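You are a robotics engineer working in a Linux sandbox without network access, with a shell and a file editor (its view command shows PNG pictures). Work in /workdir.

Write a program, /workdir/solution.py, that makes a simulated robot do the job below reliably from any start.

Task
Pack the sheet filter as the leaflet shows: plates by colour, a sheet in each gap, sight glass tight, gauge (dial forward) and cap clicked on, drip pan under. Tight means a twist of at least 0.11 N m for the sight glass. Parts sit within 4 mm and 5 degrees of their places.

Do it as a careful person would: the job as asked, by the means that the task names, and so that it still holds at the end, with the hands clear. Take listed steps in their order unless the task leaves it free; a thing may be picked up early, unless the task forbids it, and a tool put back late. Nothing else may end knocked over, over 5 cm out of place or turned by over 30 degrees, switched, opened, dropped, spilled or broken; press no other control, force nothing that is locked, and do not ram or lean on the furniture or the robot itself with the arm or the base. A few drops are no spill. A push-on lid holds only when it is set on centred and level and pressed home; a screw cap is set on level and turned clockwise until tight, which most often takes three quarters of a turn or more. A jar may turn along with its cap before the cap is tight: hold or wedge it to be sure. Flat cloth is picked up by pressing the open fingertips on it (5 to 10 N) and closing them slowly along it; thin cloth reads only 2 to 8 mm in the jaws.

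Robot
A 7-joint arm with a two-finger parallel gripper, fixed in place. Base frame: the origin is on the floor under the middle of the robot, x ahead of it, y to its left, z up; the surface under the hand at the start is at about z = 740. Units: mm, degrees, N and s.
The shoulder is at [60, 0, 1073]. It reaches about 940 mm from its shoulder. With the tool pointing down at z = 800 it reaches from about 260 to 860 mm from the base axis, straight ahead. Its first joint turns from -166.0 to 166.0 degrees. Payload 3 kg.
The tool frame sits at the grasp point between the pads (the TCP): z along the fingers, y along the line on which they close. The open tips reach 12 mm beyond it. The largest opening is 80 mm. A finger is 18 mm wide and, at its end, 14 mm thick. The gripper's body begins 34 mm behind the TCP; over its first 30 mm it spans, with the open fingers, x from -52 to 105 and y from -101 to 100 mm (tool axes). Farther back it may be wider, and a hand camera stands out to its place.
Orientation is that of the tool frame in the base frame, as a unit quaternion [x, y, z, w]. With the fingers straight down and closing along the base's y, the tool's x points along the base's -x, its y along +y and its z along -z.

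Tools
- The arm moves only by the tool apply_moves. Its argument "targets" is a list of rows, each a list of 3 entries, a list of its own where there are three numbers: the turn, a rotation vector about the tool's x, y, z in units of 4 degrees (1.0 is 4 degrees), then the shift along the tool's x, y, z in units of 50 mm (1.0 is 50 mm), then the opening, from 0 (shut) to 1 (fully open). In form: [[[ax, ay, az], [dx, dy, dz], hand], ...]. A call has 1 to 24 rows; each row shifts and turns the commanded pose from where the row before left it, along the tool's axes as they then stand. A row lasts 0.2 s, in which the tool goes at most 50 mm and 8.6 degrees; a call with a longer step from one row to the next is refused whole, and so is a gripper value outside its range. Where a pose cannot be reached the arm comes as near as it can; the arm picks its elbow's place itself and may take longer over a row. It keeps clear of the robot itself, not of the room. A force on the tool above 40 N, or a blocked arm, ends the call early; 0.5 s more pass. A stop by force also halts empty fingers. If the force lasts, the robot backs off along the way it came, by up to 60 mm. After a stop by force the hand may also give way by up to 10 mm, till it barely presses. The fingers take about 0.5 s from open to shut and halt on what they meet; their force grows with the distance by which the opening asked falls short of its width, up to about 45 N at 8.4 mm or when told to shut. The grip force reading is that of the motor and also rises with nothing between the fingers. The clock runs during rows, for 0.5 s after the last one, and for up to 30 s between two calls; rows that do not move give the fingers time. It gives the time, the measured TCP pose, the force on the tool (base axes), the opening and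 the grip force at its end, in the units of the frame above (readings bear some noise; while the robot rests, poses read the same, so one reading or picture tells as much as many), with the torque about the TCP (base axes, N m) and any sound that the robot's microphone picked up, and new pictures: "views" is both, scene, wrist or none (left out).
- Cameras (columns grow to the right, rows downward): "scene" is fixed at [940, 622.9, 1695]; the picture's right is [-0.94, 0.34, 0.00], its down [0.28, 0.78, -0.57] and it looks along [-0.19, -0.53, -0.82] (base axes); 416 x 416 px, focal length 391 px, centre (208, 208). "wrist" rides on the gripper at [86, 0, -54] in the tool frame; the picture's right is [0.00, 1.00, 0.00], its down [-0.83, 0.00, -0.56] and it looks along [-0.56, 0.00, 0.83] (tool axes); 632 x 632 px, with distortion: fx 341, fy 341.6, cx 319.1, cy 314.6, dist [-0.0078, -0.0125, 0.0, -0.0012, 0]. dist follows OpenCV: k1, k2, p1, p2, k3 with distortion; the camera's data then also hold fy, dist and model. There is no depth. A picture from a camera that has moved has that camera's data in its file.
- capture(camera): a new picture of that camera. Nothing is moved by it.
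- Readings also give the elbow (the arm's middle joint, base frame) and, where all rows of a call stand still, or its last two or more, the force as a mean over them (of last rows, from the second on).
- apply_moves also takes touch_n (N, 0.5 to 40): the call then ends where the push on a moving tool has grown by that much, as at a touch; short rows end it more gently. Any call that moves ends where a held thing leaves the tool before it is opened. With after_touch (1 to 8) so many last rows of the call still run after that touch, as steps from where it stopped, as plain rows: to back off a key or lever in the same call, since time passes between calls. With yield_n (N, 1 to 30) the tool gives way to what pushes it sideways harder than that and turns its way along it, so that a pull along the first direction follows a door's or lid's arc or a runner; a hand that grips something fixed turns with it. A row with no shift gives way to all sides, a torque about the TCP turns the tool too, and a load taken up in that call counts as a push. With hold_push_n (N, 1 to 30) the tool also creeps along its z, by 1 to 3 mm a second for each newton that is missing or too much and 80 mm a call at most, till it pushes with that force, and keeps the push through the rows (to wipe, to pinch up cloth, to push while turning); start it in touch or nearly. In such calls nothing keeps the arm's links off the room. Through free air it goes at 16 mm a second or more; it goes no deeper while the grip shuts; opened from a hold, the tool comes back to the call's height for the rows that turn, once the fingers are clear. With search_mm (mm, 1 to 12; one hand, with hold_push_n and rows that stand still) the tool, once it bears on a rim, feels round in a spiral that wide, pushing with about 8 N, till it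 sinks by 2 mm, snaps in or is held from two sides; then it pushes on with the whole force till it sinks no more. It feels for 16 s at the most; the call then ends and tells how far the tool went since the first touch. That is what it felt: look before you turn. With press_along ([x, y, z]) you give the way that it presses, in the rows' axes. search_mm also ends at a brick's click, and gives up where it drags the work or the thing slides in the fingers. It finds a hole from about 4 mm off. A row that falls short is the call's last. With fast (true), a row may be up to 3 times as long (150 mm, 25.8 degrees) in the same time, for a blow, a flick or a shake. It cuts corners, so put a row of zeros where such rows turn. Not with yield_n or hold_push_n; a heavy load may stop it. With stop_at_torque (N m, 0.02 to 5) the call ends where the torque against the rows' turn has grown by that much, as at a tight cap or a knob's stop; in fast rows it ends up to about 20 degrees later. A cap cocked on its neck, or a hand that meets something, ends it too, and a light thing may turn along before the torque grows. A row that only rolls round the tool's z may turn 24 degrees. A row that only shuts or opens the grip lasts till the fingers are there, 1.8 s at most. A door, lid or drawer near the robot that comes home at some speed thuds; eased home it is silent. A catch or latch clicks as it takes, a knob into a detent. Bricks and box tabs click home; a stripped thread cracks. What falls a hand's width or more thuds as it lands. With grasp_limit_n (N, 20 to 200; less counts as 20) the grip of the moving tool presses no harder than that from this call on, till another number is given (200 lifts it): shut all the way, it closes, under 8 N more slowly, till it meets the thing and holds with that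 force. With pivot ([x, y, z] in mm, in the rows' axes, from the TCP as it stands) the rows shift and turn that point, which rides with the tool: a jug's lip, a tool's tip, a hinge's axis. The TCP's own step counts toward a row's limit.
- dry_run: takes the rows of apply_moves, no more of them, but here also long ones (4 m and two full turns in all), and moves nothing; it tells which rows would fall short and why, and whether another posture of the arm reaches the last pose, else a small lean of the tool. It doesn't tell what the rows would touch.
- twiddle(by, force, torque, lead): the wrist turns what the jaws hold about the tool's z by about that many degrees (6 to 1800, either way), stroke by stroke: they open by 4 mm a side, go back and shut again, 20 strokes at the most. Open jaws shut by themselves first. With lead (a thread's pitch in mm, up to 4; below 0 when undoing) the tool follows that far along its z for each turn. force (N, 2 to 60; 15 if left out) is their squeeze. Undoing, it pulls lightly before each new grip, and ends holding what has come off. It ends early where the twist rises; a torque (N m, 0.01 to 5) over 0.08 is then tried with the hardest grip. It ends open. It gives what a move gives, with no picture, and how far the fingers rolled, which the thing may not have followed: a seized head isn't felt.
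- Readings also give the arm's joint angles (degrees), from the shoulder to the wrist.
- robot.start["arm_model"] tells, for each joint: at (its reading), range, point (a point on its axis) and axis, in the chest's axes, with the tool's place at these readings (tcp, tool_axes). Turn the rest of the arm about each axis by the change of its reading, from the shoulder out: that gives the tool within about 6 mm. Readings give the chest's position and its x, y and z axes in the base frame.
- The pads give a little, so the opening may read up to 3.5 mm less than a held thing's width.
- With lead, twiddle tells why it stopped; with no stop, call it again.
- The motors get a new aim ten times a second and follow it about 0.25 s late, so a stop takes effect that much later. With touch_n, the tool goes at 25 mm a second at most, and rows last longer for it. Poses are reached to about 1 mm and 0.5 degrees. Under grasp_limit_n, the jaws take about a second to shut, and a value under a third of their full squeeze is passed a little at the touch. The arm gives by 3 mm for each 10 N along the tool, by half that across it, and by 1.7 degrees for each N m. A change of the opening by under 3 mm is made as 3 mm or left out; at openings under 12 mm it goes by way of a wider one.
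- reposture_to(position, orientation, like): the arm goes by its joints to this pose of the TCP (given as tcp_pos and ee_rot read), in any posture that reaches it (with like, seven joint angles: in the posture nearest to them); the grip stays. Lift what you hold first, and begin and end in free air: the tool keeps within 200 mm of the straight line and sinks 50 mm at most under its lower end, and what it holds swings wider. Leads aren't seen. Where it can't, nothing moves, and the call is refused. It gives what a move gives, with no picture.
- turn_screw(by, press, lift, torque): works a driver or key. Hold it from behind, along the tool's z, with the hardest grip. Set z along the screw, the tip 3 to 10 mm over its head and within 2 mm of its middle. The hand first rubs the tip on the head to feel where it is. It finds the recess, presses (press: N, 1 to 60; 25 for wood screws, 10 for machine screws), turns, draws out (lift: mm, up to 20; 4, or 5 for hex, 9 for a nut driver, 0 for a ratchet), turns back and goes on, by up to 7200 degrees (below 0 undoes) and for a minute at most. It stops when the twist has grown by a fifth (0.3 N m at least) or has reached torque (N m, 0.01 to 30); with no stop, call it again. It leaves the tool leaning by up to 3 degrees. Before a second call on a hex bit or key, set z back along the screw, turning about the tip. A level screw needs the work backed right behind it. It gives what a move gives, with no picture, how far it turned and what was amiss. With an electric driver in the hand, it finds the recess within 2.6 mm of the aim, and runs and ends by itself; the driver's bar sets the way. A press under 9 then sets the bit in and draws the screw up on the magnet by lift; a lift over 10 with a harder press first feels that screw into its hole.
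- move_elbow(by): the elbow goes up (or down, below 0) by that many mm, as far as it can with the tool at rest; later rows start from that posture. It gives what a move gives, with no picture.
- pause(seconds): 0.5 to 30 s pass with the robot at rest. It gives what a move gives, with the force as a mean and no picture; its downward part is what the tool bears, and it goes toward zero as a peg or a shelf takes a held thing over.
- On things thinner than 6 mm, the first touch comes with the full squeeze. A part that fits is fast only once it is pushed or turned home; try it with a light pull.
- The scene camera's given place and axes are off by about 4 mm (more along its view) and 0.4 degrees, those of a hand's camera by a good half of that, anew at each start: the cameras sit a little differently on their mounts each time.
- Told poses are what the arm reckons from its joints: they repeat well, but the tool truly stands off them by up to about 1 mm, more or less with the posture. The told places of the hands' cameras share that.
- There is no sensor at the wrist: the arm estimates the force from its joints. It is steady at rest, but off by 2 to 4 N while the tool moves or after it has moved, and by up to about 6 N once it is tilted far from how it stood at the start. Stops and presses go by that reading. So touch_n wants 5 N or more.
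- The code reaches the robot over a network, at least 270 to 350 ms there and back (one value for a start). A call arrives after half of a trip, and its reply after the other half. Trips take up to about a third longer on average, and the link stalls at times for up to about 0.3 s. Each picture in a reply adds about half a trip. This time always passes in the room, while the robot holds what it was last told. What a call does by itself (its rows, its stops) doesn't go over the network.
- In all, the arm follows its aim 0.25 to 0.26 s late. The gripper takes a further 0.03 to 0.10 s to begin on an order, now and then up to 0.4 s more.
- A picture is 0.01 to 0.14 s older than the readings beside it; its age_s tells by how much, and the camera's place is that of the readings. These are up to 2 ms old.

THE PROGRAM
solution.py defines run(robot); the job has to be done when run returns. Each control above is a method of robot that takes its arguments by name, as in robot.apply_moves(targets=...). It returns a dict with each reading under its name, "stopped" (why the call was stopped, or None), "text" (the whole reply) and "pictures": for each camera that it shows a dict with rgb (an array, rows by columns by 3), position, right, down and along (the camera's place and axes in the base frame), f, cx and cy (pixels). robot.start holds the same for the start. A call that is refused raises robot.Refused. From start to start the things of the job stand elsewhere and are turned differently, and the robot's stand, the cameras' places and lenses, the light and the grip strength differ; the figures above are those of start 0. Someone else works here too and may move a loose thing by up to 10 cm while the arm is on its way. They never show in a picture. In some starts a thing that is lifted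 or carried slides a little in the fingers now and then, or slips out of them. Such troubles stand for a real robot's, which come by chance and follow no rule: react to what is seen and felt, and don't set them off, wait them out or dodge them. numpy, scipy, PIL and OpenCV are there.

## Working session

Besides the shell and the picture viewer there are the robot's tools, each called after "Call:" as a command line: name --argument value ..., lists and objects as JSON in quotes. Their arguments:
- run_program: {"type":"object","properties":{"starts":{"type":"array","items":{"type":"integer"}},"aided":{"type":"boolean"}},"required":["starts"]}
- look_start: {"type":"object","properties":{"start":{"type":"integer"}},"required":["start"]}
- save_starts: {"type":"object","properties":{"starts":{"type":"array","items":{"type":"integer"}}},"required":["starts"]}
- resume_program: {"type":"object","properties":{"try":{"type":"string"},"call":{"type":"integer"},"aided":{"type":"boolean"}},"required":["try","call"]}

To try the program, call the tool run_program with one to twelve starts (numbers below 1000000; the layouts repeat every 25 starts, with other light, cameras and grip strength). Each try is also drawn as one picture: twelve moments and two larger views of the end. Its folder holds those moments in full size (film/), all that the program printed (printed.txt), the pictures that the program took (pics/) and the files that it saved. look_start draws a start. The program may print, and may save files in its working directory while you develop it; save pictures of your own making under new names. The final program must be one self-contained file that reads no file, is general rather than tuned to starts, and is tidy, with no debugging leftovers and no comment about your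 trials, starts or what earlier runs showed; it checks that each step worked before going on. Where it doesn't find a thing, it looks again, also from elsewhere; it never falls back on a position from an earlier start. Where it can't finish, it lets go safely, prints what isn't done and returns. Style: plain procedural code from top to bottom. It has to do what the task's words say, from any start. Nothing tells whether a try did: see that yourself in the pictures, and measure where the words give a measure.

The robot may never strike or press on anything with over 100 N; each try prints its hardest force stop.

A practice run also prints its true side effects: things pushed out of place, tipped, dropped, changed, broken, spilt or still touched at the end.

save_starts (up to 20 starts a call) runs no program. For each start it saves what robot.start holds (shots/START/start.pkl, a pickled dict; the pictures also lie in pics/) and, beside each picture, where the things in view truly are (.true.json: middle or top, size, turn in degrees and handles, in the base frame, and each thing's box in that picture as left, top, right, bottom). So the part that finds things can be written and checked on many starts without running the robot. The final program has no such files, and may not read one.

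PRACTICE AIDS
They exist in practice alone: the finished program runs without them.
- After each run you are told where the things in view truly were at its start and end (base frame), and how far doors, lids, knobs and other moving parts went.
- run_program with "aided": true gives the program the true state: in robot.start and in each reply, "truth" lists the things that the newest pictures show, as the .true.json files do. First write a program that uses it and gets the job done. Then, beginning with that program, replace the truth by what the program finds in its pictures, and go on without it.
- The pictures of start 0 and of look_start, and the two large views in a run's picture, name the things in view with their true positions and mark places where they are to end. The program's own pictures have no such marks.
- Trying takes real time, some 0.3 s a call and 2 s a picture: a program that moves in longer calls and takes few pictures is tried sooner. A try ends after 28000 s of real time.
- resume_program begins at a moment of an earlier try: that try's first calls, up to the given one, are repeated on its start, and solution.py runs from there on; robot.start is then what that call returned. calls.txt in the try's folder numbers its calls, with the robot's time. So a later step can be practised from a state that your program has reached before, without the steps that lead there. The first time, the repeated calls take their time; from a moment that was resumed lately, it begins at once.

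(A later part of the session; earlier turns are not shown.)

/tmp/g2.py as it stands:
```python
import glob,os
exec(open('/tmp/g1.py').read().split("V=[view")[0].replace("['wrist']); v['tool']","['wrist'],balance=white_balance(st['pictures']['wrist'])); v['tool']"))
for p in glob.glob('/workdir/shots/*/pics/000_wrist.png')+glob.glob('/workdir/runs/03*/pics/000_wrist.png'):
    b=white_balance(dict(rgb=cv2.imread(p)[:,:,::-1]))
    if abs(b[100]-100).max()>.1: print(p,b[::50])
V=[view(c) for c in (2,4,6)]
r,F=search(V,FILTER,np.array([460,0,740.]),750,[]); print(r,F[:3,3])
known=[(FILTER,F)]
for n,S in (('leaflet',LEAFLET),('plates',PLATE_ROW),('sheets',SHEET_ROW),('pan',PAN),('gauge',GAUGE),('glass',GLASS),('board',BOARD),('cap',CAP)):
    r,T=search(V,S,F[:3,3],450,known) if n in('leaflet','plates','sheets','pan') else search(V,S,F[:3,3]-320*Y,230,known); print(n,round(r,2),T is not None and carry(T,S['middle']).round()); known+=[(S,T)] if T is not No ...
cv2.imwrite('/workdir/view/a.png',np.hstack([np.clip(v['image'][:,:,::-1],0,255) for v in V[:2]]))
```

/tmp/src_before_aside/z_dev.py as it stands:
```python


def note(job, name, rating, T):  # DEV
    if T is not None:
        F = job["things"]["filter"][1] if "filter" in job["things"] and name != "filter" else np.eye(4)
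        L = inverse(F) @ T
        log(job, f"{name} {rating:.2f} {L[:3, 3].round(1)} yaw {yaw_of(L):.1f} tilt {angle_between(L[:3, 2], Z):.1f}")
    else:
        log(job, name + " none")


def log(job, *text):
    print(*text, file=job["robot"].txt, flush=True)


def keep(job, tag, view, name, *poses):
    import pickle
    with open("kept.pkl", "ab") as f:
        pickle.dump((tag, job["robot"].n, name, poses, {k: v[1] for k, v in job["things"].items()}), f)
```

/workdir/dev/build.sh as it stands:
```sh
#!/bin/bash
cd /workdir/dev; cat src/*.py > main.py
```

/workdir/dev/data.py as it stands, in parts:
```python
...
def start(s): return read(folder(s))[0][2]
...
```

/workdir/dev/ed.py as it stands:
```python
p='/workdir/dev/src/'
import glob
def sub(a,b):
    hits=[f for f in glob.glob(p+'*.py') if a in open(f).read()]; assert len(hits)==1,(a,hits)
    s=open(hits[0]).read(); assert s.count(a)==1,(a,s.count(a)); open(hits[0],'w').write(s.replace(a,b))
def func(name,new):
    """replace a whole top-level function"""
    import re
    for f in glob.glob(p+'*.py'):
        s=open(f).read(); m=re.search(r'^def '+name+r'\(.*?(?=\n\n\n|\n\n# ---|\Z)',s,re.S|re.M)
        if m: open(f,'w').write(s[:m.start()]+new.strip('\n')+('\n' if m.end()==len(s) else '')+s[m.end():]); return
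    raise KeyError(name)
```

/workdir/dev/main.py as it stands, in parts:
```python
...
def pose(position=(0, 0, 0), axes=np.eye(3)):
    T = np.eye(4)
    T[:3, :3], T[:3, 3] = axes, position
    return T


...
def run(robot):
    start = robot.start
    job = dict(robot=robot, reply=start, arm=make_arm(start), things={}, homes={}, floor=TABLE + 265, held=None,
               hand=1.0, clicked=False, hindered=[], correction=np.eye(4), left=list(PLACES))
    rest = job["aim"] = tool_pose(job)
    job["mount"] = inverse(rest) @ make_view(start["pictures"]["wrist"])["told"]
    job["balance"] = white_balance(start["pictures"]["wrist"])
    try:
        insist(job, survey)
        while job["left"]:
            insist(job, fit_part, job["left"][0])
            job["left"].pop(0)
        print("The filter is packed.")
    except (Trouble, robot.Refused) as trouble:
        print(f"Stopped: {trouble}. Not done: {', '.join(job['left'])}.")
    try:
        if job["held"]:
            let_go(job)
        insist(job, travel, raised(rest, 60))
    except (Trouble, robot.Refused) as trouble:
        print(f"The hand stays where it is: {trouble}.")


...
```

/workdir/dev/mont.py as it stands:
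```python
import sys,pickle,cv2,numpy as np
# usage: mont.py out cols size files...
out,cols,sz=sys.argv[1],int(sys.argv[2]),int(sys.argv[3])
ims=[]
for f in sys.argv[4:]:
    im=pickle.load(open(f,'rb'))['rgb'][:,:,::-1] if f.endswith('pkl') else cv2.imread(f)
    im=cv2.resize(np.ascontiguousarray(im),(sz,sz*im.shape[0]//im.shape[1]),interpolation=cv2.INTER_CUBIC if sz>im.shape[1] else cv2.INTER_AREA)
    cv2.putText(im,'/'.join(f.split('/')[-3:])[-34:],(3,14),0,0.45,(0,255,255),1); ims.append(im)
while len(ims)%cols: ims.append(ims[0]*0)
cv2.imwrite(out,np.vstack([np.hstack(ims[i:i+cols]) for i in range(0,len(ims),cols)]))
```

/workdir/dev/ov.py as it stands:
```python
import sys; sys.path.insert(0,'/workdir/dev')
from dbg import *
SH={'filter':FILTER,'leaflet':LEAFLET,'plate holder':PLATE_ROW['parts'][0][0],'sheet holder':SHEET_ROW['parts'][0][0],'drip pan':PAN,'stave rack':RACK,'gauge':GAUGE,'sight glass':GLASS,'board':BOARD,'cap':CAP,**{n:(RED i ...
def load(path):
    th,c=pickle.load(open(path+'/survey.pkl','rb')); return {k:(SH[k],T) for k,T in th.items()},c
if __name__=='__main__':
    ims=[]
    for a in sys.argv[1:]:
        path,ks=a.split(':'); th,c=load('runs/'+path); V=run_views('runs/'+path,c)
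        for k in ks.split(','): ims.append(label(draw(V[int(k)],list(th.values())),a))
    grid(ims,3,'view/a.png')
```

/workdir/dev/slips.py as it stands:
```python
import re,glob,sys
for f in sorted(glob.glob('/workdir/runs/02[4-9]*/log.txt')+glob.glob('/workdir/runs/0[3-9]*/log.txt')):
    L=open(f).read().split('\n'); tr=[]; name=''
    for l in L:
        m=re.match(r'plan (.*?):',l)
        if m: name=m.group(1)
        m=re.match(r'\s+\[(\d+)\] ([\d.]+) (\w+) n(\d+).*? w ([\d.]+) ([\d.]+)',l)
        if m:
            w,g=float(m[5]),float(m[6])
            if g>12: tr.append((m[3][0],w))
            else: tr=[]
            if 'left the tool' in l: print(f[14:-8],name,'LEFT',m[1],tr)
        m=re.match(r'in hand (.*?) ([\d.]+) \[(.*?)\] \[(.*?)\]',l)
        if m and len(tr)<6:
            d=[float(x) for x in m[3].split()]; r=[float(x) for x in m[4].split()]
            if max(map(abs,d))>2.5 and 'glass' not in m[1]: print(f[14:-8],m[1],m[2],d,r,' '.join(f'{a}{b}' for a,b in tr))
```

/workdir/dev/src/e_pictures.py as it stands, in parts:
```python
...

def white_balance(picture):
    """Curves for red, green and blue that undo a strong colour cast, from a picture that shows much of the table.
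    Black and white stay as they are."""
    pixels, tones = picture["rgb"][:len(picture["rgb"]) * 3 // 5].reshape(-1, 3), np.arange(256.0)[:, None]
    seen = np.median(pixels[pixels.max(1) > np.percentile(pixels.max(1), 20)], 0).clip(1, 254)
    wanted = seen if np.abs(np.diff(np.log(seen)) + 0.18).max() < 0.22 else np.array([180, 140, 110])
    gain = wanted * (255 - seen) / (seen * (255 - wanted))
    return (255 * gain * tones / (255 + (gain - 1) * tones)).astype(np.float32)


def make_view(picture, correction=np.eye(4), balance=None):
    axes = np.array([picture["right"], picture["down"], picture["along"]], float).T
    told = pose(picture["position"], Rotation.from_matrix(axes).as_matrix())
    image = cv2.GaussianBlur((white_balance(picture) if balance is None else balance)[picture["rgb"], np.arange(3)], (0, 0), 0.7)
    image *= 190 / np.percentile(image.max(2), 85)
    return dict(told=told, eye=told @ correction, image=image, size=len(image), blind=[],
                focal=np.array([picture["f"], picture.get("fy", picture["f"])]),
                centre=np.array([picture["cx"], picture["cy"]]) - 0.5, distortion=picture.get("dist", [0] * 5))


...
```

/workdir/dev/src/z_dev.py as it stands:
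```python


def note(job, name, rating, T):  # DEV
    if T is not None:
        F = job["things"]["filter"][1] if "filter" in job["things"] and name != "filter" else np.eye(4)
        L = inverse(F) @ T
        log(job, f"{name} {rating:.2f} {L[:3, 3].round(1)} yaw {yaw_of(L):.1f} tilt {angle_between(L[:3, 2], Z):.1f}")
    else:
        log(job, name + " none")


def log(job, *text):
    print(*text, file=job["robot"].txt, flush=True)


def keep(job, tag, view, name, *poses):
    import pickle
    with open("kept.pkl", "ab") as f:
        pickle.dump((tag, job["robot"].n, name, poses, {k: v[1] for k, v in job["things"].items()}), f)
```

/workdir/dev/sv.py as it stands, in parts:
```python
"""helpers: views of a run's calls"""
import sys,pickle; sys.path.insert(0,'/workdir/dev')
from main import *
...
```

```bash
cd /workdir && cat > /tmp/e1.py <<'E'
import sys; sys.path.insert(0,'/workdir/dev')
from ed import *
func('white_balance','''def white_balance(picture):
    """Curves for red, green and blue that undo a strong colour cast, from a picture that shows much of the table.

    They are cut off together, so that what is overexposed looks white."""
    pixels = picture["rgb"][:len(picture["rgb"]) * 3 // 5].reshape(-1, 3) + 3.0
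    cast, tones = np.median(np.diff(np.log(pixels)), 0) - (-0.21, -0.25), np.arange(256.0)[:, None]
    if np.abs(cast).max() < 0.22:
        return np.float32(tones * (1, 1, 1))
    gains = np.exp(-np.cumsum([0, *(0.85 * cast)]))
    return np.float32(np.minimum(tones * gains / gains.min(), (255, 235, 215)))
''')
sub('''def make_view(picture, correction=np.eye(4), balance=None):
    axes = np.array([picture["right"], picture["down"], picture["along"]], float).T
    told = pose(picture["position"], Rotation.from_matrix(axes).as_matrix())
    image = cv2.GaussianBlur((white_balance(picture) if balance is None else balance)[picture["rgb"], np.arange(3)], (0, 0), 0.7)
''','''def camera_pose(picture):
    axes = np.array([picture["right"], picture["down"], picture["along"]], float).T
    return pose(picture["position"], Rotation.from_matrix(axes).as_matrix())


def make_view(picture, correction, balance):
    told, image = camera_pose(picture), cv2.GaussianBlur(balance[picture["rgb"], np.arange(3)], (0, 0), 0.7)
''')
sub('''make_view(start["pictures"]["wrist"])["told"]''','''camera_pose(start["pictures"]["wrist"])''')
E
python3 /tmp/e1.py; dev/build.sh; cat dev/sv.py | head -30; grep -n "make_view" dev/*.py dev/src/z_dev.py | grep -v "^dev/main\|final_out" | cut -c1-160
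```

```text
"""helpers: views of a run's calls"""
import sys,pickle; sys.path.insert(0,'/workdir/dev')
from main import *
import main as M
from rec import read
from ov import SH
np.set_printoptions(suppress=True,precision=2,linewidth=200)
def load(run):
    run='/workdir/runs/'+run; L=[x for x in read(run) if not isinstance(x[2],str)]
    th,cor=pickle.load(open(run+'/survey.pkl','rb')); st=L[0][2]
    mount=inverse(pose(st['tcp_pos'],Rotation.from_quat(st['ee_rot']).as_matrix()))@make_view(st['pictures']['wrist'])['told']
    def view(c):
        v=make_view(L[c][2]['pictures']['wrist'],cor); v['tool']=v['told']@inverse(mount)
        w=[x[2]['grip_width'] for x in L[:c] if 'grip_width' in x[2]][-1]; v['blind']=[(finger_shape(w),v['tool'])]; return v
    return {k:(SH[k],T) for k,T in th.items()},view,L
dev/armov.py:6:        v=make_view(r['pictures']['scene']); s=3; im=cv2.resize(np.ascontiguousarray(r['pictures']['scene']['rgb'][:,:,::-1]),None,fx=s,fy=s,inte
dev/dbg.py:5:    st=start(s); tool=pose(st['tcp_pos'],Rotation.from_quat(st['ee_rot']).as_matrix()); mount=inverse(tool)@make_view(st['pictures']['wrist'])['tol
dev/dbg.py:8:        v=make_view(p,corr); v['tool']=v['told']@inverse(mount); v['blind']=[(finger_shape(80),v['tool'])]; v['rgb']=p['rgb']; out.append(v)
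dev/dbg.py:26:    L=read(path); st=L[0][2]; tool=pose(st['tcp_pos'],Rotation.from_quat(st['ee_rot']).as_matrix()); mount=inverse(tool)@make_view(st['pictures'][
dev/dbg.py:31:            p=r['pictures']['wrist']; v=make_view(p,corr); v['tool']=v['told']@inverse(mount); v['blind']=[(finger_shape(w),v['tool'])]; v['rgb']=
dev/dbg.py:36:    job["aim"]=tool_pose(job); job["mount"]=inverse(job["aim"])@make_view(st["pictures"]["wrist"])["told"]; return job
dev/e2.py:416:    job["mount"] = inverse(rest) @ make_view(start["pictures"]["wrist"])["told"]
dev/harness.py:10:    job['mount']=inverse(pose(st['tcp_pos'],Rotation.from_quat(st['ee_rot']).as_matrix()))@make_view(st['pictures']['wrist'])['told']
dev/shots.py:10:    p=r['pictures']['wrist']; v=make_view(p); u=project(v,P); d=np.linalg.norm(P-v['eye'][:3,3]); s=341*half/d
dev/sv.py:11:    mount=inverse(pose(st['tcp_pos'],Rotation.from_quat(st['ee_rot']).as_matrix()))@make_view(st['pictures']['wrist'])['told']
dev/sv.py:13:        v=make_view(L[c][2]['pictures']['wrist'],cor); v['tool']=v['told']@inverse(mount)
```

```bash
cd /workdir && cat dev/src/z_dev.py dev/final.py dev/build.sh dev/devsol.py; cat dev/wrap.py
```

```text
def note(job, name, rating, T):  # DEV
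    if T is not None:
        F = job["things"]["filter"][1] if "filter" in job["things"] and name != "filter" else np.eye(4)
        L = inverse(F) @ T
        log(job, f"{name} {rating:.2f} {L[:3, 3].round(1)} yaw {yaw_of(L):.1f} tilt {angle_between(L[:3, 2], Z):.1f}")
    else:
        log(job, name + " none")


def log(job, *text):
    print(*text, file=job["robot"].txt, flush=True)


def keep(job, tag, view, name, *poses):
    import pickle
    with open("kept.pkl", "ab") as f:
        pickle.dump((tag, job["robot"].n, name, poses, {k: v[1] for k, v in job["things"].items()}), f)
"""builds the self-contained program"""
import glob,re,sys
src=''.join(open(f).read() for f in sorted(glob.glob('/workdir/dev/src/*.py')) if 'z_dev' not in f)
lines=[l for l in src.split('\n') if not re.match(r'\s*(note|log|keep)\(job',l)]
out=re.sub(r'\n{4,}','\n\n\n','\n'.join(lines)).rstrip('\n')+'\n'
out=re.sub(r'\n+(# -{20})',r'\n\n\n\1',out)
out=out.replace(' as trouble:  # DEVAS',':')
compile(out,'solution.py','exec')
for i,l in enumerate(out.split('\n'),1):
    if len(l)>120: print('long',i,len(l),l.strip()[:60])
open(sys.argv[1] if len(sys.argv)>1 else '/workdir/dev/final_out.py','w').write(out); print(len(out.split('\n')),'lines')
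#!/bin/bash
cd /workdir/dev; cat src/*.py > main.py
import sys; sys.path.insert(0,'/workdir/dev')
from wrap import *
def run(robot): go(robot,seed=False)
"""dev wrapper: cached surveys, resuming"""
import sys,os,glob,pickle,time; sys.path.insert(0,'/workdir/dev')
import main
from rec import Rec,read
real=main.survey; real_fit=main.fit_part
def go(robot,seed=True,resume=None,first=None,extra=None):
    t=time.time(); rec=Rec(robot)
    def survey(job):
        s=os.getcwd().split('start')[-1].split('_')[0]; f=f'/workdir/dev/surveys/{s}.pkl'
        if resume:
            import ov,kv
            path='/workdir/runs/'+resume[0]; th=[k for k in kv.kept(path) if k[1]<=resume[1]][-1][4]
            job['correction']=pickle.load(open(path+'/survey.pkl','rb'))[1]; job['things']={k:(ov.SH[k],T) for k,T in th.items()}; job['floor']=740
            job['reply']=[r for n,k,r in read(path) if not isinstance(r,str) and 'joint angles' in r and r['t']<=robot.start['t']][-1]
            job['aim']=main.tool_pose(job); job['hand']=main.width(job)/80
        elif seed and os.path.exists(f):
            import ov
            th,job['correction']=pickle.load(open(f,'rb')); job['things']={k:(ov.SH[k],T) for k,T in th.items()}; job['floor']=740
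        else: real(job)
        for g in ([] if resume else [f])+['survey.pkl']: pickle.dump(({k:v[1] for k,v in job['things'].items()},job['correction']),open(g,'wb'))
        for n in main.PLATES+main.SHEETS: job['homes'].setdefault(n,job['things'][n][1])
        if extra: extra(job)
    state=dict(on=first is None)
    def fit_part(job,name):
        state['on']|=name==first
        if state['on']: real_fit(job,name)
    if resume:
        rec.start=read('/workdir/runs/'+resume[0])[0][2]; rec.f=open('log.pkl','wb'); pickle.dump(('start',{},rec.start),rec.f)
    main.survey=survey; main.fit_part=fit_part
    main.run(rec); print(round(time.time()-t))
def faults(plan,last=None):
    """practice only: lets go of a thing after lifting it. plan: name -> list of (height, lean degrees)"""
    TH=main.take_hold
    def take_hold(job,name,grip):
        TH(job,name,grip)
        if plan.get(name):
            h,*more=plan[name].pop(0); main.slide(job,main.raised(job['aim'],h),20)
            if more: more[0](job)
            main.log(job,'FAULT',name,h); main.set_opening(job,grip['thickness']+8); main.set_opening(job,0)
    main.take_hold=take_hold
    global real_fit
    F=real_fit
    def fit(job,name):
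        F(job,name)
        if name==last: raise main.Trouble('practice ends')
    real_fit=fit
def topple(x,y,yaw,axis,deg,height):
    def act(job):
        h=job['held']; S=h['shape']
        if 'cap' in h['name']: main.slide(job,main.raised(job['aim'],20))
        T=main.on_filter(job,x,y,height,yaw)@main.pose(axes=main.turn(axis,deg))@main.pose(-S['middle'])
        best=min([(main.rate_paths(job,[[main.carrying(job,T@main.flat(0,0,0,a))]],30)[0,0],a) for a in ((0,180) if 'cap' not in h['name'] else range(0,360,30))])
        main.travel(job,main.carrying(job,T@main.flat(0,0,0,best[1])))
    return act
def tip_cap(deg,height):
    def act(job):
        h=job['held']; S=h['shape']; main.slide(job,main.raised(job['aim'],20))
        c=[main.on_filter(job,x,y,height,yaw)@main.pose(axes=main.turn(main.X,deg))@main.flat(0,0,0,a)@main.pose(-S['middle'])
           for x,y in ((170,-170),(230,-170),(260,-120),(100,-190)) for yaw in range(0,360,45) for a in range(0,360,30)]
        cost=main.rate_paths(job,[[main.carrying(job,T)] for T in c],30,need=5)[:,0]
        main.travel(job,main.carrying(job,c[cost.argmin()]))
    return act
```

```bash
cd /workdir && cat >> dev/src/z_dev.py <<'E'


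_make_view = make_view


def make_view(picture, correction=np.eye(4), balance=None):
    return _make_view(picture, correction, np.float32(np.arange(256.0)[:, None] * (1, 1, 1)) if balance is None else balance)
E
dev/build.sh; time python3 /tmp/g2.py
```

```text
/workdir/runs/037_start1034/pics/000_wrist.png [[  0.     0.     0.  ]
 [ 50.    72.15  90.86]
 [100.   144.3  181.73]
 [150.   216.45 215.  ]
 [200.   235.   215.  ]
 [250.   235.   215.  ]]
0.32751943902619934 [657.2   67.88 740.  ]
leaflet 0.54 [904. -95. 872.]
plates 0.59 [761. 344. 813.]
sheets 0.43 [508. 243. 810.]
pan 0.49 [ 620. -121.  754.]
gauge 0.62 [ 594. -251.  748.]
glass 0.45 [ 713. -287.  768.]
board 0.48 [ 658. -295.  752.]
cap 0.02 [ 654. -273.  757.][ WARN:0@26.842] global loadsave.cpp:1063 imwrite_ Unsupported depth image for selected encoder is fallbacked to CV_8U.

real	0m27.020s
user	0m26.900s
sys	0m0.388s
```

View /workdir/view/a.png

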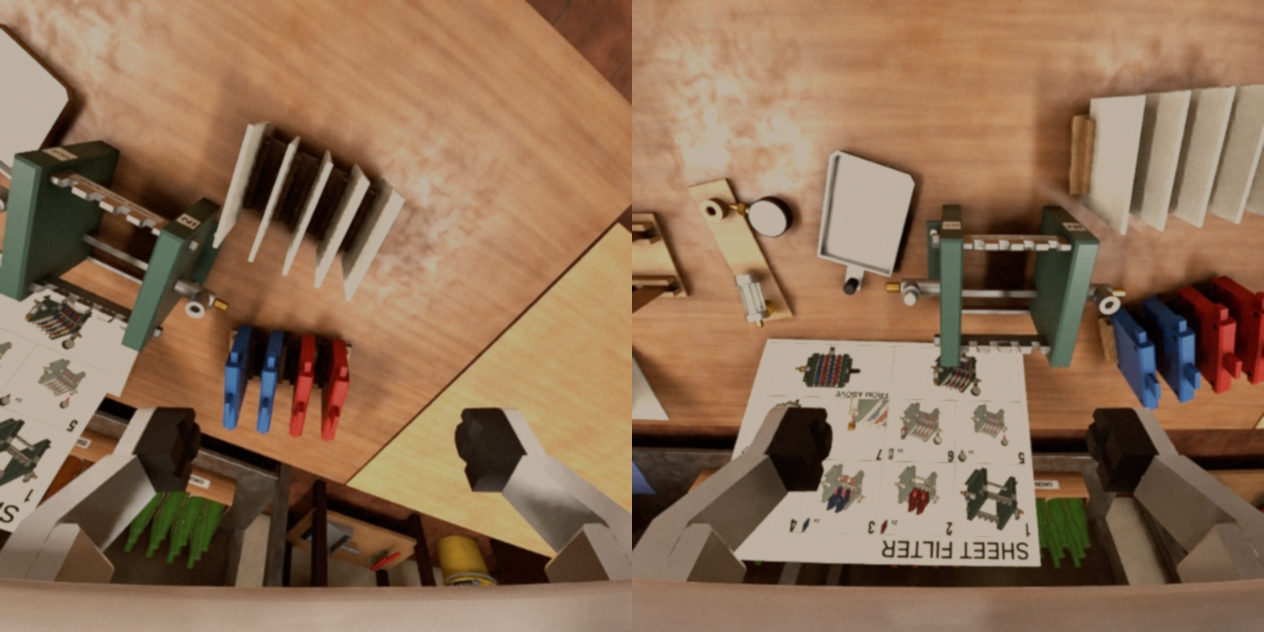

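```bash
cd /workdir && ls runs/037_start1036 runs/037_start1036/pics | head -80 | tr '\n' ' '; tail -25 runs/037_start1036/log.txt | cut -c1-220; cat /tmp/f4.py; cat dev/src/c_arm.py | sed -n '60,133p'
```

```text
runs/037_start1036: calls.txt film film.png kept.pkl log.pkl log.txt pics printed.txt solution.py survey.pkl  runs/037_start1036/pics: 000_scene.json 000_scene.png 000_wrist.json 000_wrist.png 002_wrist.json 002_wrist.png 005_wrist.json 005_wrist.png 007_wrist.json 007_wrist.png 010_wrist.json 010_wrist.png 012_wrist.json 012_wrist.png 015_wrist.json 015_wrist.png 018_wrist.json 018_wrist.png 020_wrist.json 020_wrist.png 023_wrist.json 023_wrist.png 025_wrist.json 025_wrist.png 028_wrist.json 028_wrist.png 030_wrist.json 030_wrist.png 033_wrist.json 033_wrist.png 035_wrist.json 035_wrist.png 038_wrist.json 038_wrist.png 041_wrist.json 041_wrist.png 045_wrist.json 045_wrist.png 057_wrist.json 057_wrist.png 060_wrist.json 060_wrist.png 062_wrist.json 062_wrist.png 065_wrist.json 065_wrist.png 067_wrist.json 067_wrist.png 072_wrist.json 072_wrist.png 074_wrist.json 074_wrist.png 079_wrist.json 079_wrist.png 081_wrist.json 081_wrist.png 086_wrist.json 086_wrist.png 088_wrist.json 088_wrist.png 093_wrist.json 093_wrist.png 095_wrist.json 095_wrist.png 100_wrist.json 100_wrist.png 102_wrist.json   [155] 383.0 repos n0  [309.9, -539.9, 943.8] F [-0.1, 0.4, -0.8] w 79.9 0.0 q [-65, 17, 0, 116, 0, 48, -47]
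  [156] capture wrist
confirm2 first red plate moved [0.2 0. ] colour 0.99 0.79 [-282.4   93.4   40.1] yaw 29.1 tilt 106.8
off 314.5 163.3
plan first red plate: direct inf best inf of 1 here 0 there 36
TROUBLE there is no way to hold the first red plate
  [157] 386.7 apply n4 {'touch_n': 15} [310.0, -539.4, 976.0] F [-0.2, 0.4, -1.1] w 79.9 0.0 q [-65, 14, 0, 115, 0, 52, -47]
  [158] 388.1 apply n2  [310.0, -539.5, 976.0] F [-0.1, 0.3, -0.9] w 79.9 0.1 q [-65, 14, 0, 115, 0, 52, -47] mean force: [-0.28, 0.31, -0.96]
  [159] 391.5 repos n0  [341.3, -523.6, 944.1] F [-1.2, -1.4, 2.5] w 79.9 0.0 q [-63, 17, 2, 116, 0, 47, 47]
  [160] capture wrist
  [161] 395.5 repos n0  [309.6, -539.6, 944.0] F [-1.7, 0.8, 0.4] w 79.9 0.0 q [-65, 17, 0, 116, 0, 47, -47]
  [162] capture wrist
confirm2 first red plate moved [0.6 0.1] colour 0.98 0.77 [-282.5   93.3   39.6] yaw 29.1 tilt 106.6
off 314.7 163.3
plan first red plate: direct inf best inf of 1 here 0 there 36
TROUBLE there is no way to hold the first red plate
  [163] 399.2 apply n4 {'touch_n': 15} [309.4, -539.6, 975.6] F [-1.3, 0.9, -0.9] w 79.9 0.1 q [-64, 14, -1, 115, 0, 51, -46]
  [164] 400.4 apply n2  [309.4, -539.7, 975.4] F [-1.2, 0.9, -1.0] w 79.9 0.0 q [-64, 14, -1, 115, 0, 51, -46] mean force: [-1.33, 0.77, -0.92]
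  [165] 403.9 repos n0  [341.3, -524.3, 944.0] F [-1.0, 2.1, -0.8] w 79.9 0.0 q [-63, 17, 1, 116, 0, 47, 47]
  [166] capture wrist
  [167] 408.1 repos n0  [309.7, -539.8, 944.1] F [-1.0, 1.8, -2.0] w 79.9 0.0 q [-65, 17, 0, 116, 0, 47, -47]
  [168] capture wrist
confirm2 first red plate moved [0.6 0.2] colour 0.98 0.78 [-282.4   93.4   40.1] yaw 29.1 tilt 106.8
off 314.5 163.4
  [169] 411.0 repos n0  [446.1, -265.3, 1165.4] F [-1.2, 1.4, 2.1] w 79.9 0.1 q [-34, -17, 0, 123, 0, 74, -34]
import sys; sys.path.insert(0,'/workdir/dev')
from main import *
import ov,kv,pickle,main
from rec import read
main.log=lambda job,*t:print(*t)
for run in ('035_start1020','035_start1004'):
  path='/workdir/runs/'+run
  K=kv.kept(path); th=K[-1][4]; th=dict(th); name='cap'; th[name]=K[-1][3][0]
  start=read(path)[0][2]
  job=dict(arm=make_arm(start),things={k:(ov.SH[k],T) for k,T in th.items()},homes={},floor=TABLE,held=None,hindered=[],left=['cap','drip pan'])
  T0=th[name]; F=th['filter']; goal=on_filter(job,*PLACES[name])
  for label,T in [('as is',T0)]+[(f'yaw {a}',pose(T0[:3,3],turn(Z,a)@T0[:3,:3])) for a in (90,180,270)]+[('upside down',flat(*T0[:2,3],TABLE)@CAP['doubts'][0])]:
    job['things'][name]=CAP,T; print(run,label,(inverse(F)@T)[:3,2:].T.round(1).tolist())
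    for k in range(4):
        cost,take,place,target=plan_move(job,name,goal,60)
        if np.isinf(cost) or target is goal: break
        print('   ',take['family'],(inverse(F)@target)[:3,2:].T.round(1).tolist()); job['things'][name]=CAP,target


def solve_joints(arm, targets, joints, rounds):
    """Postures for tool poses, with the elbow kept upright, and whether each pose is reached."""
    low, high = arm["limits"].T + [[7], [-7]]
    low[3] = 36
    for k in range(rounds + 1):
        links = link_poses(arm, joints)
        tool = links[:, 6] @ arm["tool"]
        shift = targets[:, :3, 3] - tool[:, :3, 3]
        twist = np.cross(tool[:, :3, :3], targets[:, :3, :3], axis=1).sum(2) / 2
        if k == rounds:
            aligned = np.abs(tool - targets)[:, :3, :3].max((1, 2)) < 0.01
            return joints, aligned & (np.linalg.norm(shift, axis=1) < 1)
        axis = (links[..., :3, :3] @ arm["axis"][..., None])[..., 0]
        point = (links[..., :3, :3] @ arm["point"][..., None])[..., 0] + links[..., :3, 3]
        rates = np.concatenate([np.cross(axis, tool[:, None, :3, 3] - point) / 300, axis], 2)
        pull = np.zeros_like(joints)
        pull[:, 2] = -np.radians(joints[:, 2]) * (0.5 if k < rounds - 8 else 0)
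        missing = np.hstack([shift / 300, twist])[..., None] - rates.mT @ pull[..., None]
        step = pull + (rates @ np.linalg.solve(rates.mT @ rates + 3e-4 * np.eye(6), missing))[..., 0]
        step *= np.minimum(1, 0.4 / (np.abs(step).max(1, keepdims=True) + 1e-9))
        joints = np.clip(joints + np.degrees(step), low, high)


def distance_to(things, points):
    """For each point, a lower bound of its distance from the things (exact enough up to 120 mm)."""
    nearest = np.full(len(points), 120.0)
    for shape, T in things:
        local = carry(inverse(T), points)
        near = np.flatnonzero(np.linalg.norm(local - shape["middle"], axis=1) < shape["radius"] + 120)
        local = local[near]
        for (_, corners), faces in zip(shape["solids"], shape["faces"]):
            outside = np.maximum(np.maximum(corners.min(0) - local, local - corners.max(0)), 0)
            rough = np.linalg.norm(outside, axis=1)
            close = np.flatnonzero(rough < nearest[near])
            exact = (local[close] @ faces[:, :3].T + faces[:, 3]).max(1)
            nearest[near[close]] = np.minimum(nearest[near[close]],
                                              np.where(rough[close] > 0, np.maximum(rough[close], exact), exact))
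    return nearest


def clearance(job, joints, opening, skip=(), load=None):
    """Room round the arm in each posture. The links need more of it where the wrist is nearly straight, since the
    arm may then turn them as it likes."""
    arm, hand = job["arm"], hand_spheres(opening)
    hand[:, 3] += np.where(hand[:, 3] > 6, 2, 0)
    if load is not None:
        hand = np.vstack([hand, np.c_[load, np.zeros(len(load))]])
    links = link_poses(arm, joints)
    tool, own = links[:, 6] @ arm["tool"], links[:, arm["link"]]
    centres = np.concatenate([(own[..., :3, :3] @ arm["centre"][..., None])[..., 0] + own[..., :3, 3],
                              hand[:, :3] @ tool[:, :3, :3].mT + tool[:, None, :3, 3]], 1)
    things = [thing for name, thing in job["things"].items() if name not in skip]
    room = np.minimum(distance_to(things, centres.reshape(-1, 3)).reshape(centres.shape[:2]),
                      centres[..., 2] - job["floor"])
    doubt = 2 * np.maximum(0, 14 - np.abs(joints[:, 5:6]))
    return (room - np.c_[arm["radius"] + doubt, np.tile(hand[:, 3], (len(joints), 1))]).min(1)


def rate_paths(job, paths, opening, skip=(), need=1.0, load=None):
    """The cost of following each list of tool poses up to each of its poses; infinite where it can't be done."""
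    arm, paths = job["arm"], np.asarray(paths)
    cost, alive, joints = np.full(paths.shape[:2], np.inf), np.arange(len(paths)), plain_postures(arm, paths[:, 0])
    for k in range(paths.shape[1]):
        joints, reached = solve_joints(arm, paths[alive, k], joints, 14 if k else 30)
        alive, joints = alive[reached], joints[reached]
        room = clearance(job, joints, opening, skip, load) - need
        alive, joints, room = alive[room > 0], joints[room > 0], room[room > 0]
        to_limit = np.minimum(joints - arm["limits"][:, 0], arm["limits"][:, 1] - joints).min(1)
        strain = (np.maximum(0, 25 - to_limit) * 2 + np.maximum(0, 60 - joints[:, 3]) * 1.5
                  + np.maximum(0, 20 - np.abs(joints[:, 5])) * 3 + np.abs(joints[:, 4]) * 0.1)
        cost[alive, k] = strain + 40 / (1 + room / 3)
    return np.maximum.accumulate(cost, 1)
```

```bash
cd /workdir && cat dev/src/d_motion.py; sed -n 1,137p dev/src/a_geometry.py
```

```text
# ---------------------------------------------------------------- moving

def tool_pose(job):
    return pose(job["reply"]["tcp_pos"], Rotation.from_quat(job["reply"]["ee_rot"]).as_matrix())


def width(job):
    return job["reply"]["grip_width"]


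def send(job, rows, **options):
    job["reply"] = job["robot"].apply_moves(targets=rows, **options)
    job["clicked"] |= "snap" in str(job["reply"].get("heard"))
    if job["reply"]["stopped"]:
        job["aim"] = tool_pose(job)
        if any(word in job["reply"]["stopped"] for word in ("blocked", "limit")):
            raise Trouble(f"the arm ran into something ({job['reply']['stopped']})")
    return job["reply"]["stopped"]


def rest_rows(job, count):
    return [[[0, 0, 0], [0, 0, 0], job["hand"]]] * count


def line_rows(job, start, goal, step, swing=8.0):
    """Rows along the straight line between two tool poses."""
    distance, angle = apart(start, goal)
    count = int(max(distance / step, angle / swing)) + 1
    stops = [between(start, goal, k / count) for k in range(count + 1)]
    moves = [inverse(a) @ b for a, b in zip(stops, stops[1:])]
    return [[(rotation_vector(m[:3, :3]) / 4).tolist(), (m[:3, 3] / 50).tolist(), job["hand"]] for m in moves]


def slide(job, goal, step=30.0, **options):
    """Moves the tool along a straight line. Gives the reason if it was stopped."""
    rows, job["aim"] = line_rows(job, job["aim"], goal, step), goal
    for k in range(0, len(rows), 24):
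        stopped = send(job, rows[k:k + 24], **options)
        if stopped:
            return stopped
    return None


def set_opening(job, opening, **options):
    job["hand"] = float(np.clip(opening / 80, 0, 1))
    send(job, rest_rows(job, 2), **options)


def has_hold(job, thickness):
    return max(0.8, thickness - 4.5) < width(job) < thickness + 3


def feel_to(job, goal, force=8):
    """Moves straight to a pose unless something is in the way. Gives the distance that is left.

    The force reading drifts, so a touch counts only if it comes again at the same place."""
    start, last = job["aim"], np.inf
    for _ in range(8):
        if not slide(job, goal, 10, touch_n=force):
            return 0.0
        left = apart(tool_pose(job), goal)[0]
        if left < 2.5 or abs(left - last) < 2 or job["held"] and not has_hold(job, job["held"]["thickness"]):
            break
        last = left
        slide(job, between(goal, start, min(1, (left + 4) / apart(start, goal)[0])))
    return left


def back_off(job):
    """Moves the empty hand a short way, to where it has the most room."""
    here, ways = tool_pose(job), unit(np.mgrid[-1:2, -1:2, -1:2].reshape(3, -1).T)
    poses = np.array([pose(distance * way) @ here for way in ways for distance in (8, 16, 24, 32)])
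    joints, reached = solve_joints(job["arm"], poses, np.tile(job["reply"]["joint angles"], (len(poses), 1)), 14)
    room = np.where(reached, clearance(job, joints, width(job)), -np.inf).reshape(-1, 4)
    merit = np.minimum(room, 20).mean(1) + room.min(1).clip(None, 0) - ways @ here[:3, 2]
    job["aim"] = here
    feel_to(job, poses[4 * merit.argmax() + 3], 15)


def carried_points(job):
    """Points on the held thing, in the tool frame."""
    if not job["held"]:
        return None
    corners, edges = job["held"]["shape"]["corners"], job["held"]["shape"]["at"]
    return carry(job["held"]["pose"], np.vstack([corners[::1 + len(corners) // 40], edges[:50]]))


def spare_room(job, route):
    """By how much each place of a route is wider than wanted; less is wanted near the route's ends."""
    joints = np.vstack([np.linspace(a, b, int(np.abs(b - a).max() / 1.5) + 3) for a, b in zip(route, route[1:])])
    room = clearance(job, joints, width(job), load=carried_points(job))
    gone = np.r_[0, np.linalg.norm(np.diff(tool_poses(job["arm"], joints)[:, :3, 3], axis=0), axis=1).cumsum()]
    return room - np.minimum(22, np.minimum(room[0] + 0.2 * gone, room[-1] + 0.2 * (gone[-1] - gone)))


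def plan_route(job, goal):
    """Postures by way of which the arm gets to a posture: straight, swung up from the shoulder, or by a detour."""
    start, up, dice = np.array(job["reply"]["joint angles"]), -np.eye(7)[1], np.random.default_rng(0)
    routes = [[start, goal]]
    for lift in (2, 4, 6, 9, 13, 18, 26, 38):
        routes += [[start, (start + goal) / 2 + lift * up, goal], [start, goal + lift * up, goal],
                   [start, start + lift * up, goal], [start, start + lift * up, goal + lift * up, goal]]
    detour = start + np.outer((0, 0.02, 0.1, 0.9, 0.98, 1), goal - start) + np.outer((0, 1, 8, 8, 1, 0), up)
    low, high = job["arm"]["limits"].T
    least, spare = np.inf, None
    for attempt in range(600):
        route = np.array(routes[attempt] if attempt < len(routes) else detour)
        if attempt >= len(routes):
            route[dice.integers(1, 5)] += dice.uniform(0.2, 1.5) * dice.normal(size=7) * (5, 4, 0, 7, 3, 6, 6)
        if not ((low < route) & (route < high)).all():
            continue
        room = spare_room(job, route)
        if room.min() > -3:
            return list(route[1:])
        if attempt >= len(routes) and np.square(np.minimum(room, 0)).sum() < least:
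            detour, least, spare = route, np.square(np.minimum(room, 0)).sum(), room.min()
    if spare is None or spare < -9:
        raise Trouble("there is no free way for the arm")
    return list(detour[1:])


def swing_to(job, joints, goal=None, splits=3):
    """One move by the joints; made in halves if the robot refuses it whole."""
    goal = tool_poses(job["arm"], joints[None])[0] if goal is None else goal
    try:
        job["reply"] = job["robot"].reposture_to(position=goal[:3, 3].tolist(), like=joints.tolist(),
                                                 orientation=Rotation.from_matrix(goal[:3, :3]).as_quat().tolist())
    except job["robot"].Refused as refusal:
        if splits == 0:
            raise Trouble(f"the arm can't get there ({refusal})")
        swing_to(job, (joints + job["reply"]["joint angles"]) / 2, splits=splits - 1)
        return swing_to(job, joints, goal, splits - 1)
    job["aim"] = tool_pose(job) if job["reply"]["stopped"] else goal
    if job["reply"]["stopped"]:
        raise Trouble(f"the arm was stopped on its way ({job['reply']['stopped']})")


def travel(job, goal):
    """Brings the tool to a pose, clear of all that is known to be on the table."""
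    joints, reached = solve_joints(job["arm"], goal[None], plain_postures(job["arm"], goal[None]), 30)
    if not reached[0]:
        raise Trouble("a pose is out of reach")
    route = plan_route(job, joints[0])
    for stop in route:
        swing_to(job, stop, goal if stop is route[-1] else None)
"""Packs the sheet filter in the order of its leaflet.

Every thing has a model made of convex solids. A thing is found by its colours,
and its pose is then refined by fitting the model's edges to the hand camera's
pictures. The same models keep the arm clear of the things on the table.

Units are mm, degrees and N. A pose is a 4 x 4 matrix in the base frame. The
filter's own x runs from its inlet to its outlet, and its front faces -y.
"""
from contextlib import suppress

import cv2
import numpy as np
from scipy.spatial import ConvexHull
from scipy.spatial.transform import Rotation

X, Y, Z = np.eye(3)
TABLE = 740.0
COLOURS = ["green", "red", "blue", "grey", "white", "black", "yellow", "brass", "pale", "brown", "wood"]
PLATES = ["first red plate", "second red plate", "first blue plate", "second blue plate"]
SHEETS = [f"sheet {number}" for number in range(1, 6)]
PAN_ENTRY, PAN_HOME, PAD_OPENING = -178.0, -20.5, 6.0
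# Where the foot of each part belongs on the filter, in the order of the leaflet.
PLACES = {name: (x, -1.6, 40) for name, x in zip(PLATES + SHEETS, (-39, 13, -13, 39, -52, -26, 0, 26, 52))} | {
    "gauge": (-114, 0, 116.5), "sight glass": (114, -1.8, 112), "cap": (114, -1.8, 177.5), "drip pan": (0, PAN_HOME, 0)}
NUDGES = (0, 0), (1.5, 0), (-1.5, 0), (0, 1.5), (0, -1.5)


class Trouble(Exception):
    """A step that did not work."""


# ---------------------------------------------------------------- geometry

def unit(v):
    v = np.asarray(v, float)
    return v / (np.linalg.norm(v, axis=-1, keepdims=True) + 1e-12)


def turn(axis, degrees):
    return Rotation.from_rotvec(unit(axis) * degrees, degrees=True).as_matrix()


def rotation_vector(axes):
    return Rotation.from_matrix(axes).as_rotvec(degrees=True)


def pose(position=(0, 0, 0), axes=np.eye(3)):
    T = np.eye(4)
    T[:3, :3], T[:3, 3] = axes, position
    return T


def flat(x, y, z, yaw=0):
    return pose((x, y, z), turn(Z, yaw))


def inverse(T):
    return pose(-T[:3, :3].T @ T[:3, 3], T[:3, :3].T)


def carry(T, points):
    return np.asarray(points, float) @ T[:3, :3].T + T[:3, 3]


def raised(T, height):
    return pose(height * Z) @ T


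def yaw_of(T):
    return np.degrees(np.arctan2(T[1, 0], T[0, 0]))


def angle_between(a, b):
    return np.degrees(np.arccos(np.clip(unit(a) @ unit(b), -1, 1)))


def apart(A, B):
    """Distance and angle between two poses."""
    return (np.linalg.norm(A[:3, 3] - B[:3, 3]),
            np.linalg.norm(rotation_vector(A[:3, :3].T @ B[:3, :3])))


def between(A, B, share):
    swing = rotation_vector(A[:3, :3].T @ B[:3, :3])
    return pose(A[:3, 3] + share * (B[:3, 3] - A[:3, 3]),
                A[:3, :3] @ turn(swing, share * np.linalg.norm(swing)))


def box(x0, x1, y0, y1, z0, z1):
    return np.array([(x, y, z) for x in (x0, x1) for y in (y0, y1) for z in (z0, z1)], float)


def rod(radius, start, end, sides=24):
    along = unit(np.subtract(end, start))
    across = unit(np.cross(along, X if abs(along[0]) < 0.9 else Y))
    t = np.linspace(0, 2 * np.pi, sides, endpoint=False)[:, None]
    ring = radius * (np.cos(t) * across + np.sin(t) * np.cross(along, across))
    return np.vstack([ring + start, ring + end])


def post(radius, z0, z1, x=0, y=0, sides=24):
    return rod(radius, (x, y, z0), (x, y, z1), sides)


def make_shape(solids, spacing=4.0, margin=0, fewest=1, underside=False):
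    """A model from (colour, corners) of convex solids: their faces, points on their edges, and coloured spots.

    With a margin, it also has spots of bare table that far round its foot."""
    dice, faces, edges, spots = np.random.default_rng(0), [], [], []
    for colour, corners in solids:
        hull = ConvexHull(corners)
        faces.append(np.unique(hull.equations.round(5), axis=0))
        for face, neighbours in enumerate(hull.neighbors):
            for i, other in enumerate(neighbours):
                n1, n2 = hull.equations[face, :3], hull.equations[other, :3]
                if other > face and n1 @ n2 < 0.9999:
                    a, b = corners[np.delete(hull.simplices[face], i)]
                    count = max(fewest, int(np.linalg.norm(b - a) / spacing))
                    for t in (np.arange(count) + 0.5) / count:
                        edges.append([a + t * (b - a), unit(b - a), n1, n2])
        triangles = corners[hull.simplices]
        area = np.linalg.norm(np.cross(*(triangles[:, 1:] - triangles[:, :1]).transpose(1, 0, 2)), axis=1)
        for face in dice.choice(len(area), int(hull.area ** 0.4) if colour else 0, p=area / area.sum()):
            spots.append((colour, dice.dirichlet((1, 1, 1)) @ triangles[face], hull.equations[face, :3]))
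    at, along, n1, n2 = dice.permutation(np.array(edges)).transpose(1, 0, 2)
    for k in np.flatnonzero(at[:, 2] < 0.1)[:len(spots) if margin else 0]:
        outward = unit((n1[k] + n2[k]) * (1, 1, 0))
        spots.append(("wood", at[k] + margin * outward, unit(outward + Z)))
    spots = [(colour, spot, normal) for colour, spot, normal in spots if (underside or spot[2] + normal[2] > 0)
             and all((f[:, :3] @ (spot + 0.05 * normal) + f[:, 3]).max() > 0 for f in faces)]
    corners = np.vstack([corners for _, corners in solids])
    middle = (corners.min(0) + corners.max(0)) / 2
    return dict(solids=solids, faces=faces, at=at, along=along, n1=n1, n2=n2, corners=corners, middle=middle,
                radius=np.linalg.norm(corners - middle, axis=1).max(), doubts=[],
                colours=np.array([COLOURS.index(spot[0]) for spot in spots], int),
                spots=np.array([spot[1] for spot in spots]), normals=np.array([spot[2] for spot in spots]))
```

```bash
cd /workdir && python3 dev/mont.py view/a.png 2 632 runs/037_start1036/pics/166_wrist.png runs/037_start1036/pics/168_wrist.png; python3 dev/slips.py 2>/dev/null | tail -30 | cut -c1-200
```

```text
025_start30 sheet 2 0.92 [3.0, -0.0, 10.5] [-0.1, -11.3, 0.0] a3.2 a3.0 r3.0 r3.0
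025_start30 sheet 2 0.75 [-0.0, 0.1, 2.7] [-0.0, -12.5, 0.0] a3.0 a3.0 r3.0 r3.0
025_start30 drip pan 0.78 [-2.4, -0.2, 5.0] [0.1, 0.4, -0.0] a2.8 a2.8 r2.8 r2.8 r2.8
025_start33 second red plate LEFT 54 [('a', 7.0), ('a', 0.0)]
025_start33 sheet 5 0.95 [-0.6, -0.2, 3.8] [-0.1, 7.4, -0.1] a3.4 a3.4 r3.2 r3.2
026_start40 sheet 3 0.95 [-0.4, 0.2, 2.7] [0.0, 2.7, 0.0] a3.1 a3.1 r3.1 r3.1
026_start40 drip pan 0.81 [-0.4, 0.2, 5.0] [0.1, 0.0, -0.1] a2.9 a2.9 r2.6 r2.6 r2.6
027_start41 sheet 1 0.91 [0.6, 0.6, 4.9] [0.2, 9.5, 0.2] a3.1 a3.1 r3.1
027_start41 sheet 5 0.83 [-0.1, 0.4, 5.3] [0.1, 12.3, 0.2] a3.1 a3.1 r3.1 r3.1
027_start45 sheet 4 LEFT 164 [('a', 3.4), ('a', 2.8), ('r', 2.8), ('r', 0.0)]
027_start78 second blue plate LEFT 89 [('a', 6.9), ('a', 0.0)]
028_start39 gauge LEFT 283 [('a', 49.1), ('a', 0.0)]
028_start51 gauge 0.50 [2.6, -0.2, 2.0] [-0.3, -3.9, 0.3] a49.0 a49.0 r49.0 r49.0 r49.0
029_start36 drip pan LEFT 215 [('a', 2.7), ('a', 0.0)]
029_start36 drip pan LEFT 216 [('a', 2.7), ('a', 0.0), ('a', 0.0)]
031_start61 drip pan 0.77 [-2.1, -0.2, 3.4] [-0.1, -1.3, 0.1] a2.7 a2.7 r3.0 r3.0
031_start61 drip pan LEFT 237 [('a', 2.7), ('a', 0.0)]
031_start73 second red plate LEFT 56 [('a', 7.0), ('a', 7.0), ('r', 0.0)]
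031_start87 sight glass LEFT 247 [('a', 31.5), ('a', 0.0)]
031_start87 drip pan LEFT 320 [('a', 2.7), ('a', 2.7), ('r', 2.7), ('r', 2.7), ('r', 0.0)]
032_start1020 sight glass LEFT 44 [('a', 31.1), ('a', 0.0)]
035_start1004 cap 0.55 [0.5, -0.0, 15.0] [0.0, -0.4, -0.0] a21.0 a21.0 r21.0 r21.0 r21.0
036_start1020 cap 0.44 [-0.2, 0.3, 12.4] [0.0, -4.3, 0.0] a21.3 a21.3 r21.3 r21.3 r21.3
036_start1020 cap LEFT 161 [('a', 17.8), ('a', 0.0)]
037_start1026 second red plate LEFT 55 [('a', 6.8), ('a', 0.0)]
037_start1026 sheet 4 0.51 [2.2, 0.4, 14.9] [0.0, -16.1, 0.3] a3.6 a2.9 r3.2 r3.2
037_start1036 first red plate LEFT 39 [('a', 6.7), ('a', 0.0)]
037_start1039 drip pan 0.88 [-0.7, 0.2, 7.0] [0.1, 0.2, -0.0] a2.8 a2.8 r2.8 r2.8 r2.8
037_start1047 sight glass LEFT 331 [('a', 31.1), ('a', 0.0)]
037_start1048 sheet 3 0.89 [3.2, -0.5, 18.5] [0.0, 14.9, 0.0] a3.6 a3.4 r3.4 r3.4[ WARN:0@0.006] global loadsave.cpp:275 findDecoder imread_('runs/037_start1036/pics/166_wrist.png'): can't open/read file: check file path/integrity
Traceback (most recent call last):
  File "/workdir/dev/mont.py", line 7, in <module>
    im=cv2.resize(np.ascontiguousarray(im),(sz,sz*im.shape[0]//im.shape[1]),interpolation=cv2.INTER_CUBIC if sz>im.shape[1] else cv2.INTER_AREA)
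                                                  ^^^^^^^^
AttributeError: 'NoneType' object has no attribute 'shape'
```

```bash
cd /workdir && python3 dev/mont.py view/a.png 2 632 runs/037_start1036/pics/100_wrist.png runs/037_start1036/pics/102_wrist.png; sed -n '/\[38\]/,/\[62\]/p' runs/037_start1036/log.txt | cut -c1-170 | head -40
```

```text
  [38] 137.5 apply n2  [341.7, -487.1, 868.3] F [-0.5, 0.1, 0.5] w 6.7 44.7 q [-58, 20, -2, 125, 1, 35, -45] mean force: [-0.46, 0.14, 0.46]
took first red plate lean 0 drop 0 o30
  [39] 140.0 apply n8  [341.3, -487.0, 1007.4] F [-0.2, 1.5, -0.4] w 0.0 34.7 q [-57, 6, -3, 120, 0, 53, -44] stopped in row 8: the held thing left the tool; the commande
TROUBLE the first red plate slipped out of the fingers
  [40] 141.1 apply n1  [341.4, -487.1, 1007.3] F [-0.2, 1.7, 0.1] w 0.0 34.4 q [-57, 6, -3, 120, 0, 53, -44] mean force: [-0.21, 1.52, -0.03]
  [41] 142.6 apply n2  [341.4, -487.1, 1007.4] F [-0.1, 1.5, -0.1] w 11.8 0.0 q [-57, 6, -3, 120, 0, 53, -44] mean force: [-0.2, 1.55, -0.05]
  [42] 144.4 apply n4  [341.4, -486.7, 1057.5] F [-0.7, 0.3, -0.7] w 11.8 0.1 q [-56, 3, -4, 117, 0, 60, -44]
  [43] 146.1 apply n2  [341.4, -486.8, 1057.6] F [-0.5, 0.4, -0.7] w 79.9 0.1 q [-56, 3, -4, 116, 0, 60, -44] mean force: [-0.59, 0.11, -0.71]
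  [44] 149.4 repos n0  [347.4, -462.1, 1134.8] F [-1.8, 0.0, 0.0] w 79.9 0.0 q [-53, -3, -5, 112, 0, 70, 47]
  [45] capture wrist
  [46] 153.5 repos n0  [316.5, -480.5, 1134.1] F [-0.3, 1.0, -2.0] w 79.9 0.2 q [-52, -3, -10, 112, -1, 71, -46]
  [47] capture wrist
confirm2 first red plate moved [6.2 2.5] colour 0.24 0.19 [-283.3  100.7  144.7] yaw 29.8 tilt 2.3
  [48] 156.4 repos n0  [346.5, -496.3, 1201.7] F [0.5, 0.7, -2.4] w 79.9 0.1 q [-57, 14, -4, 79, 1, 102, 0]
  [49] capture wrist
first red plate 0.80 [-283.3   92.7   35.7] yaw 28.4 tilt 106.1
  [50] 164.4 repos n0  [341.3, -524.7, 940.2] F [-1.3, 0.9, 0.9] w 79.9 0.0 q [-63, 17, 1, 116, 0, 47, 47]
  [51] capture wrist
  [52] 168.4 repos n0  [309.6, -541.2, 940.1] F [-1.9, -0.7, 0.9] w 79.9 0.0 q [-66, 17, 1, 116, 0, 47, -46]
  [53] capture wrist
confirm2 first red plate moved [4.  0.6] colour 1.00 0.76 [-282.4   93.2   39.5] yaw 29.3 tilt 106.6
off 314.6 163.4
plan first red plate: direct inf best inf of 1 here 0 there 36
TROUBLE there is no way to hold the first red plate
  [54] 172.1 apply n4 {'touch_n': 15} [309.6, -541.0, 972.3] F [-1.6, 1.5, -0.2] w 79.9 0.1 q [-66, 14, 1, 115, 0, 51, -46]
  [55] 173.4 apply n2  [309.8, -541.0, 972.2] F [-1.8, 1.5, -0.5] w 79.9 0.1 q [-66, 14, 1, 115, 0, 51, -46] mean force: [-1.76, 1.54, -0.39]
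  [56] 176.8 repos n0  [341.4, -523.3, 943.6] F [-0.3, 0.1, -1.5] w 79.9 0.1 q [-60, 17, -1, 116, 1, 47, 46]
  [57] capture wrist
  [58] 180.8 repos n0  [309.7, -540.1, 944.0] F [1.6, 2.9, 0.3] w 79.9 0.1 q [-64, 17, -1, 116, 0, 47, -47]
  [59] capture wrist
confirm2 first red plate moved [0.5 0.1] colour 0.97 0.76 [-282.4   93.4   40. ] yaw 29.4 tilt 106.7
off 314.5 163.4
plan first red plate: direct inf best inf of 1 here 0 there 36
TROUBLE there is no way to hold the first red plate
  [60] 184.5 apply n4 {'touch_n': 15} [309.7, -539.7, 976.2] F [0.2, 0.0, 0.1] w 79.9 0.1 q [-64, 14, -1, 115, 0, 51, -47]
  [61] 185.8 apply n2  [309.7, -539.7, 975.9] F [0.2, 0.1, 0.1] w 79.9 0.0 q [-64, 14, -1, 115, 0, 51, -47] mean force: [0.1, 0.03, 0.03]
  [62] 189.2 repos n0  [341.7, -523.4, 944.1] F [-0.6, 0.5, 0.3] w 79.9 0.0 q [-60, 17, -1, 116, 1, 47, 46]
```

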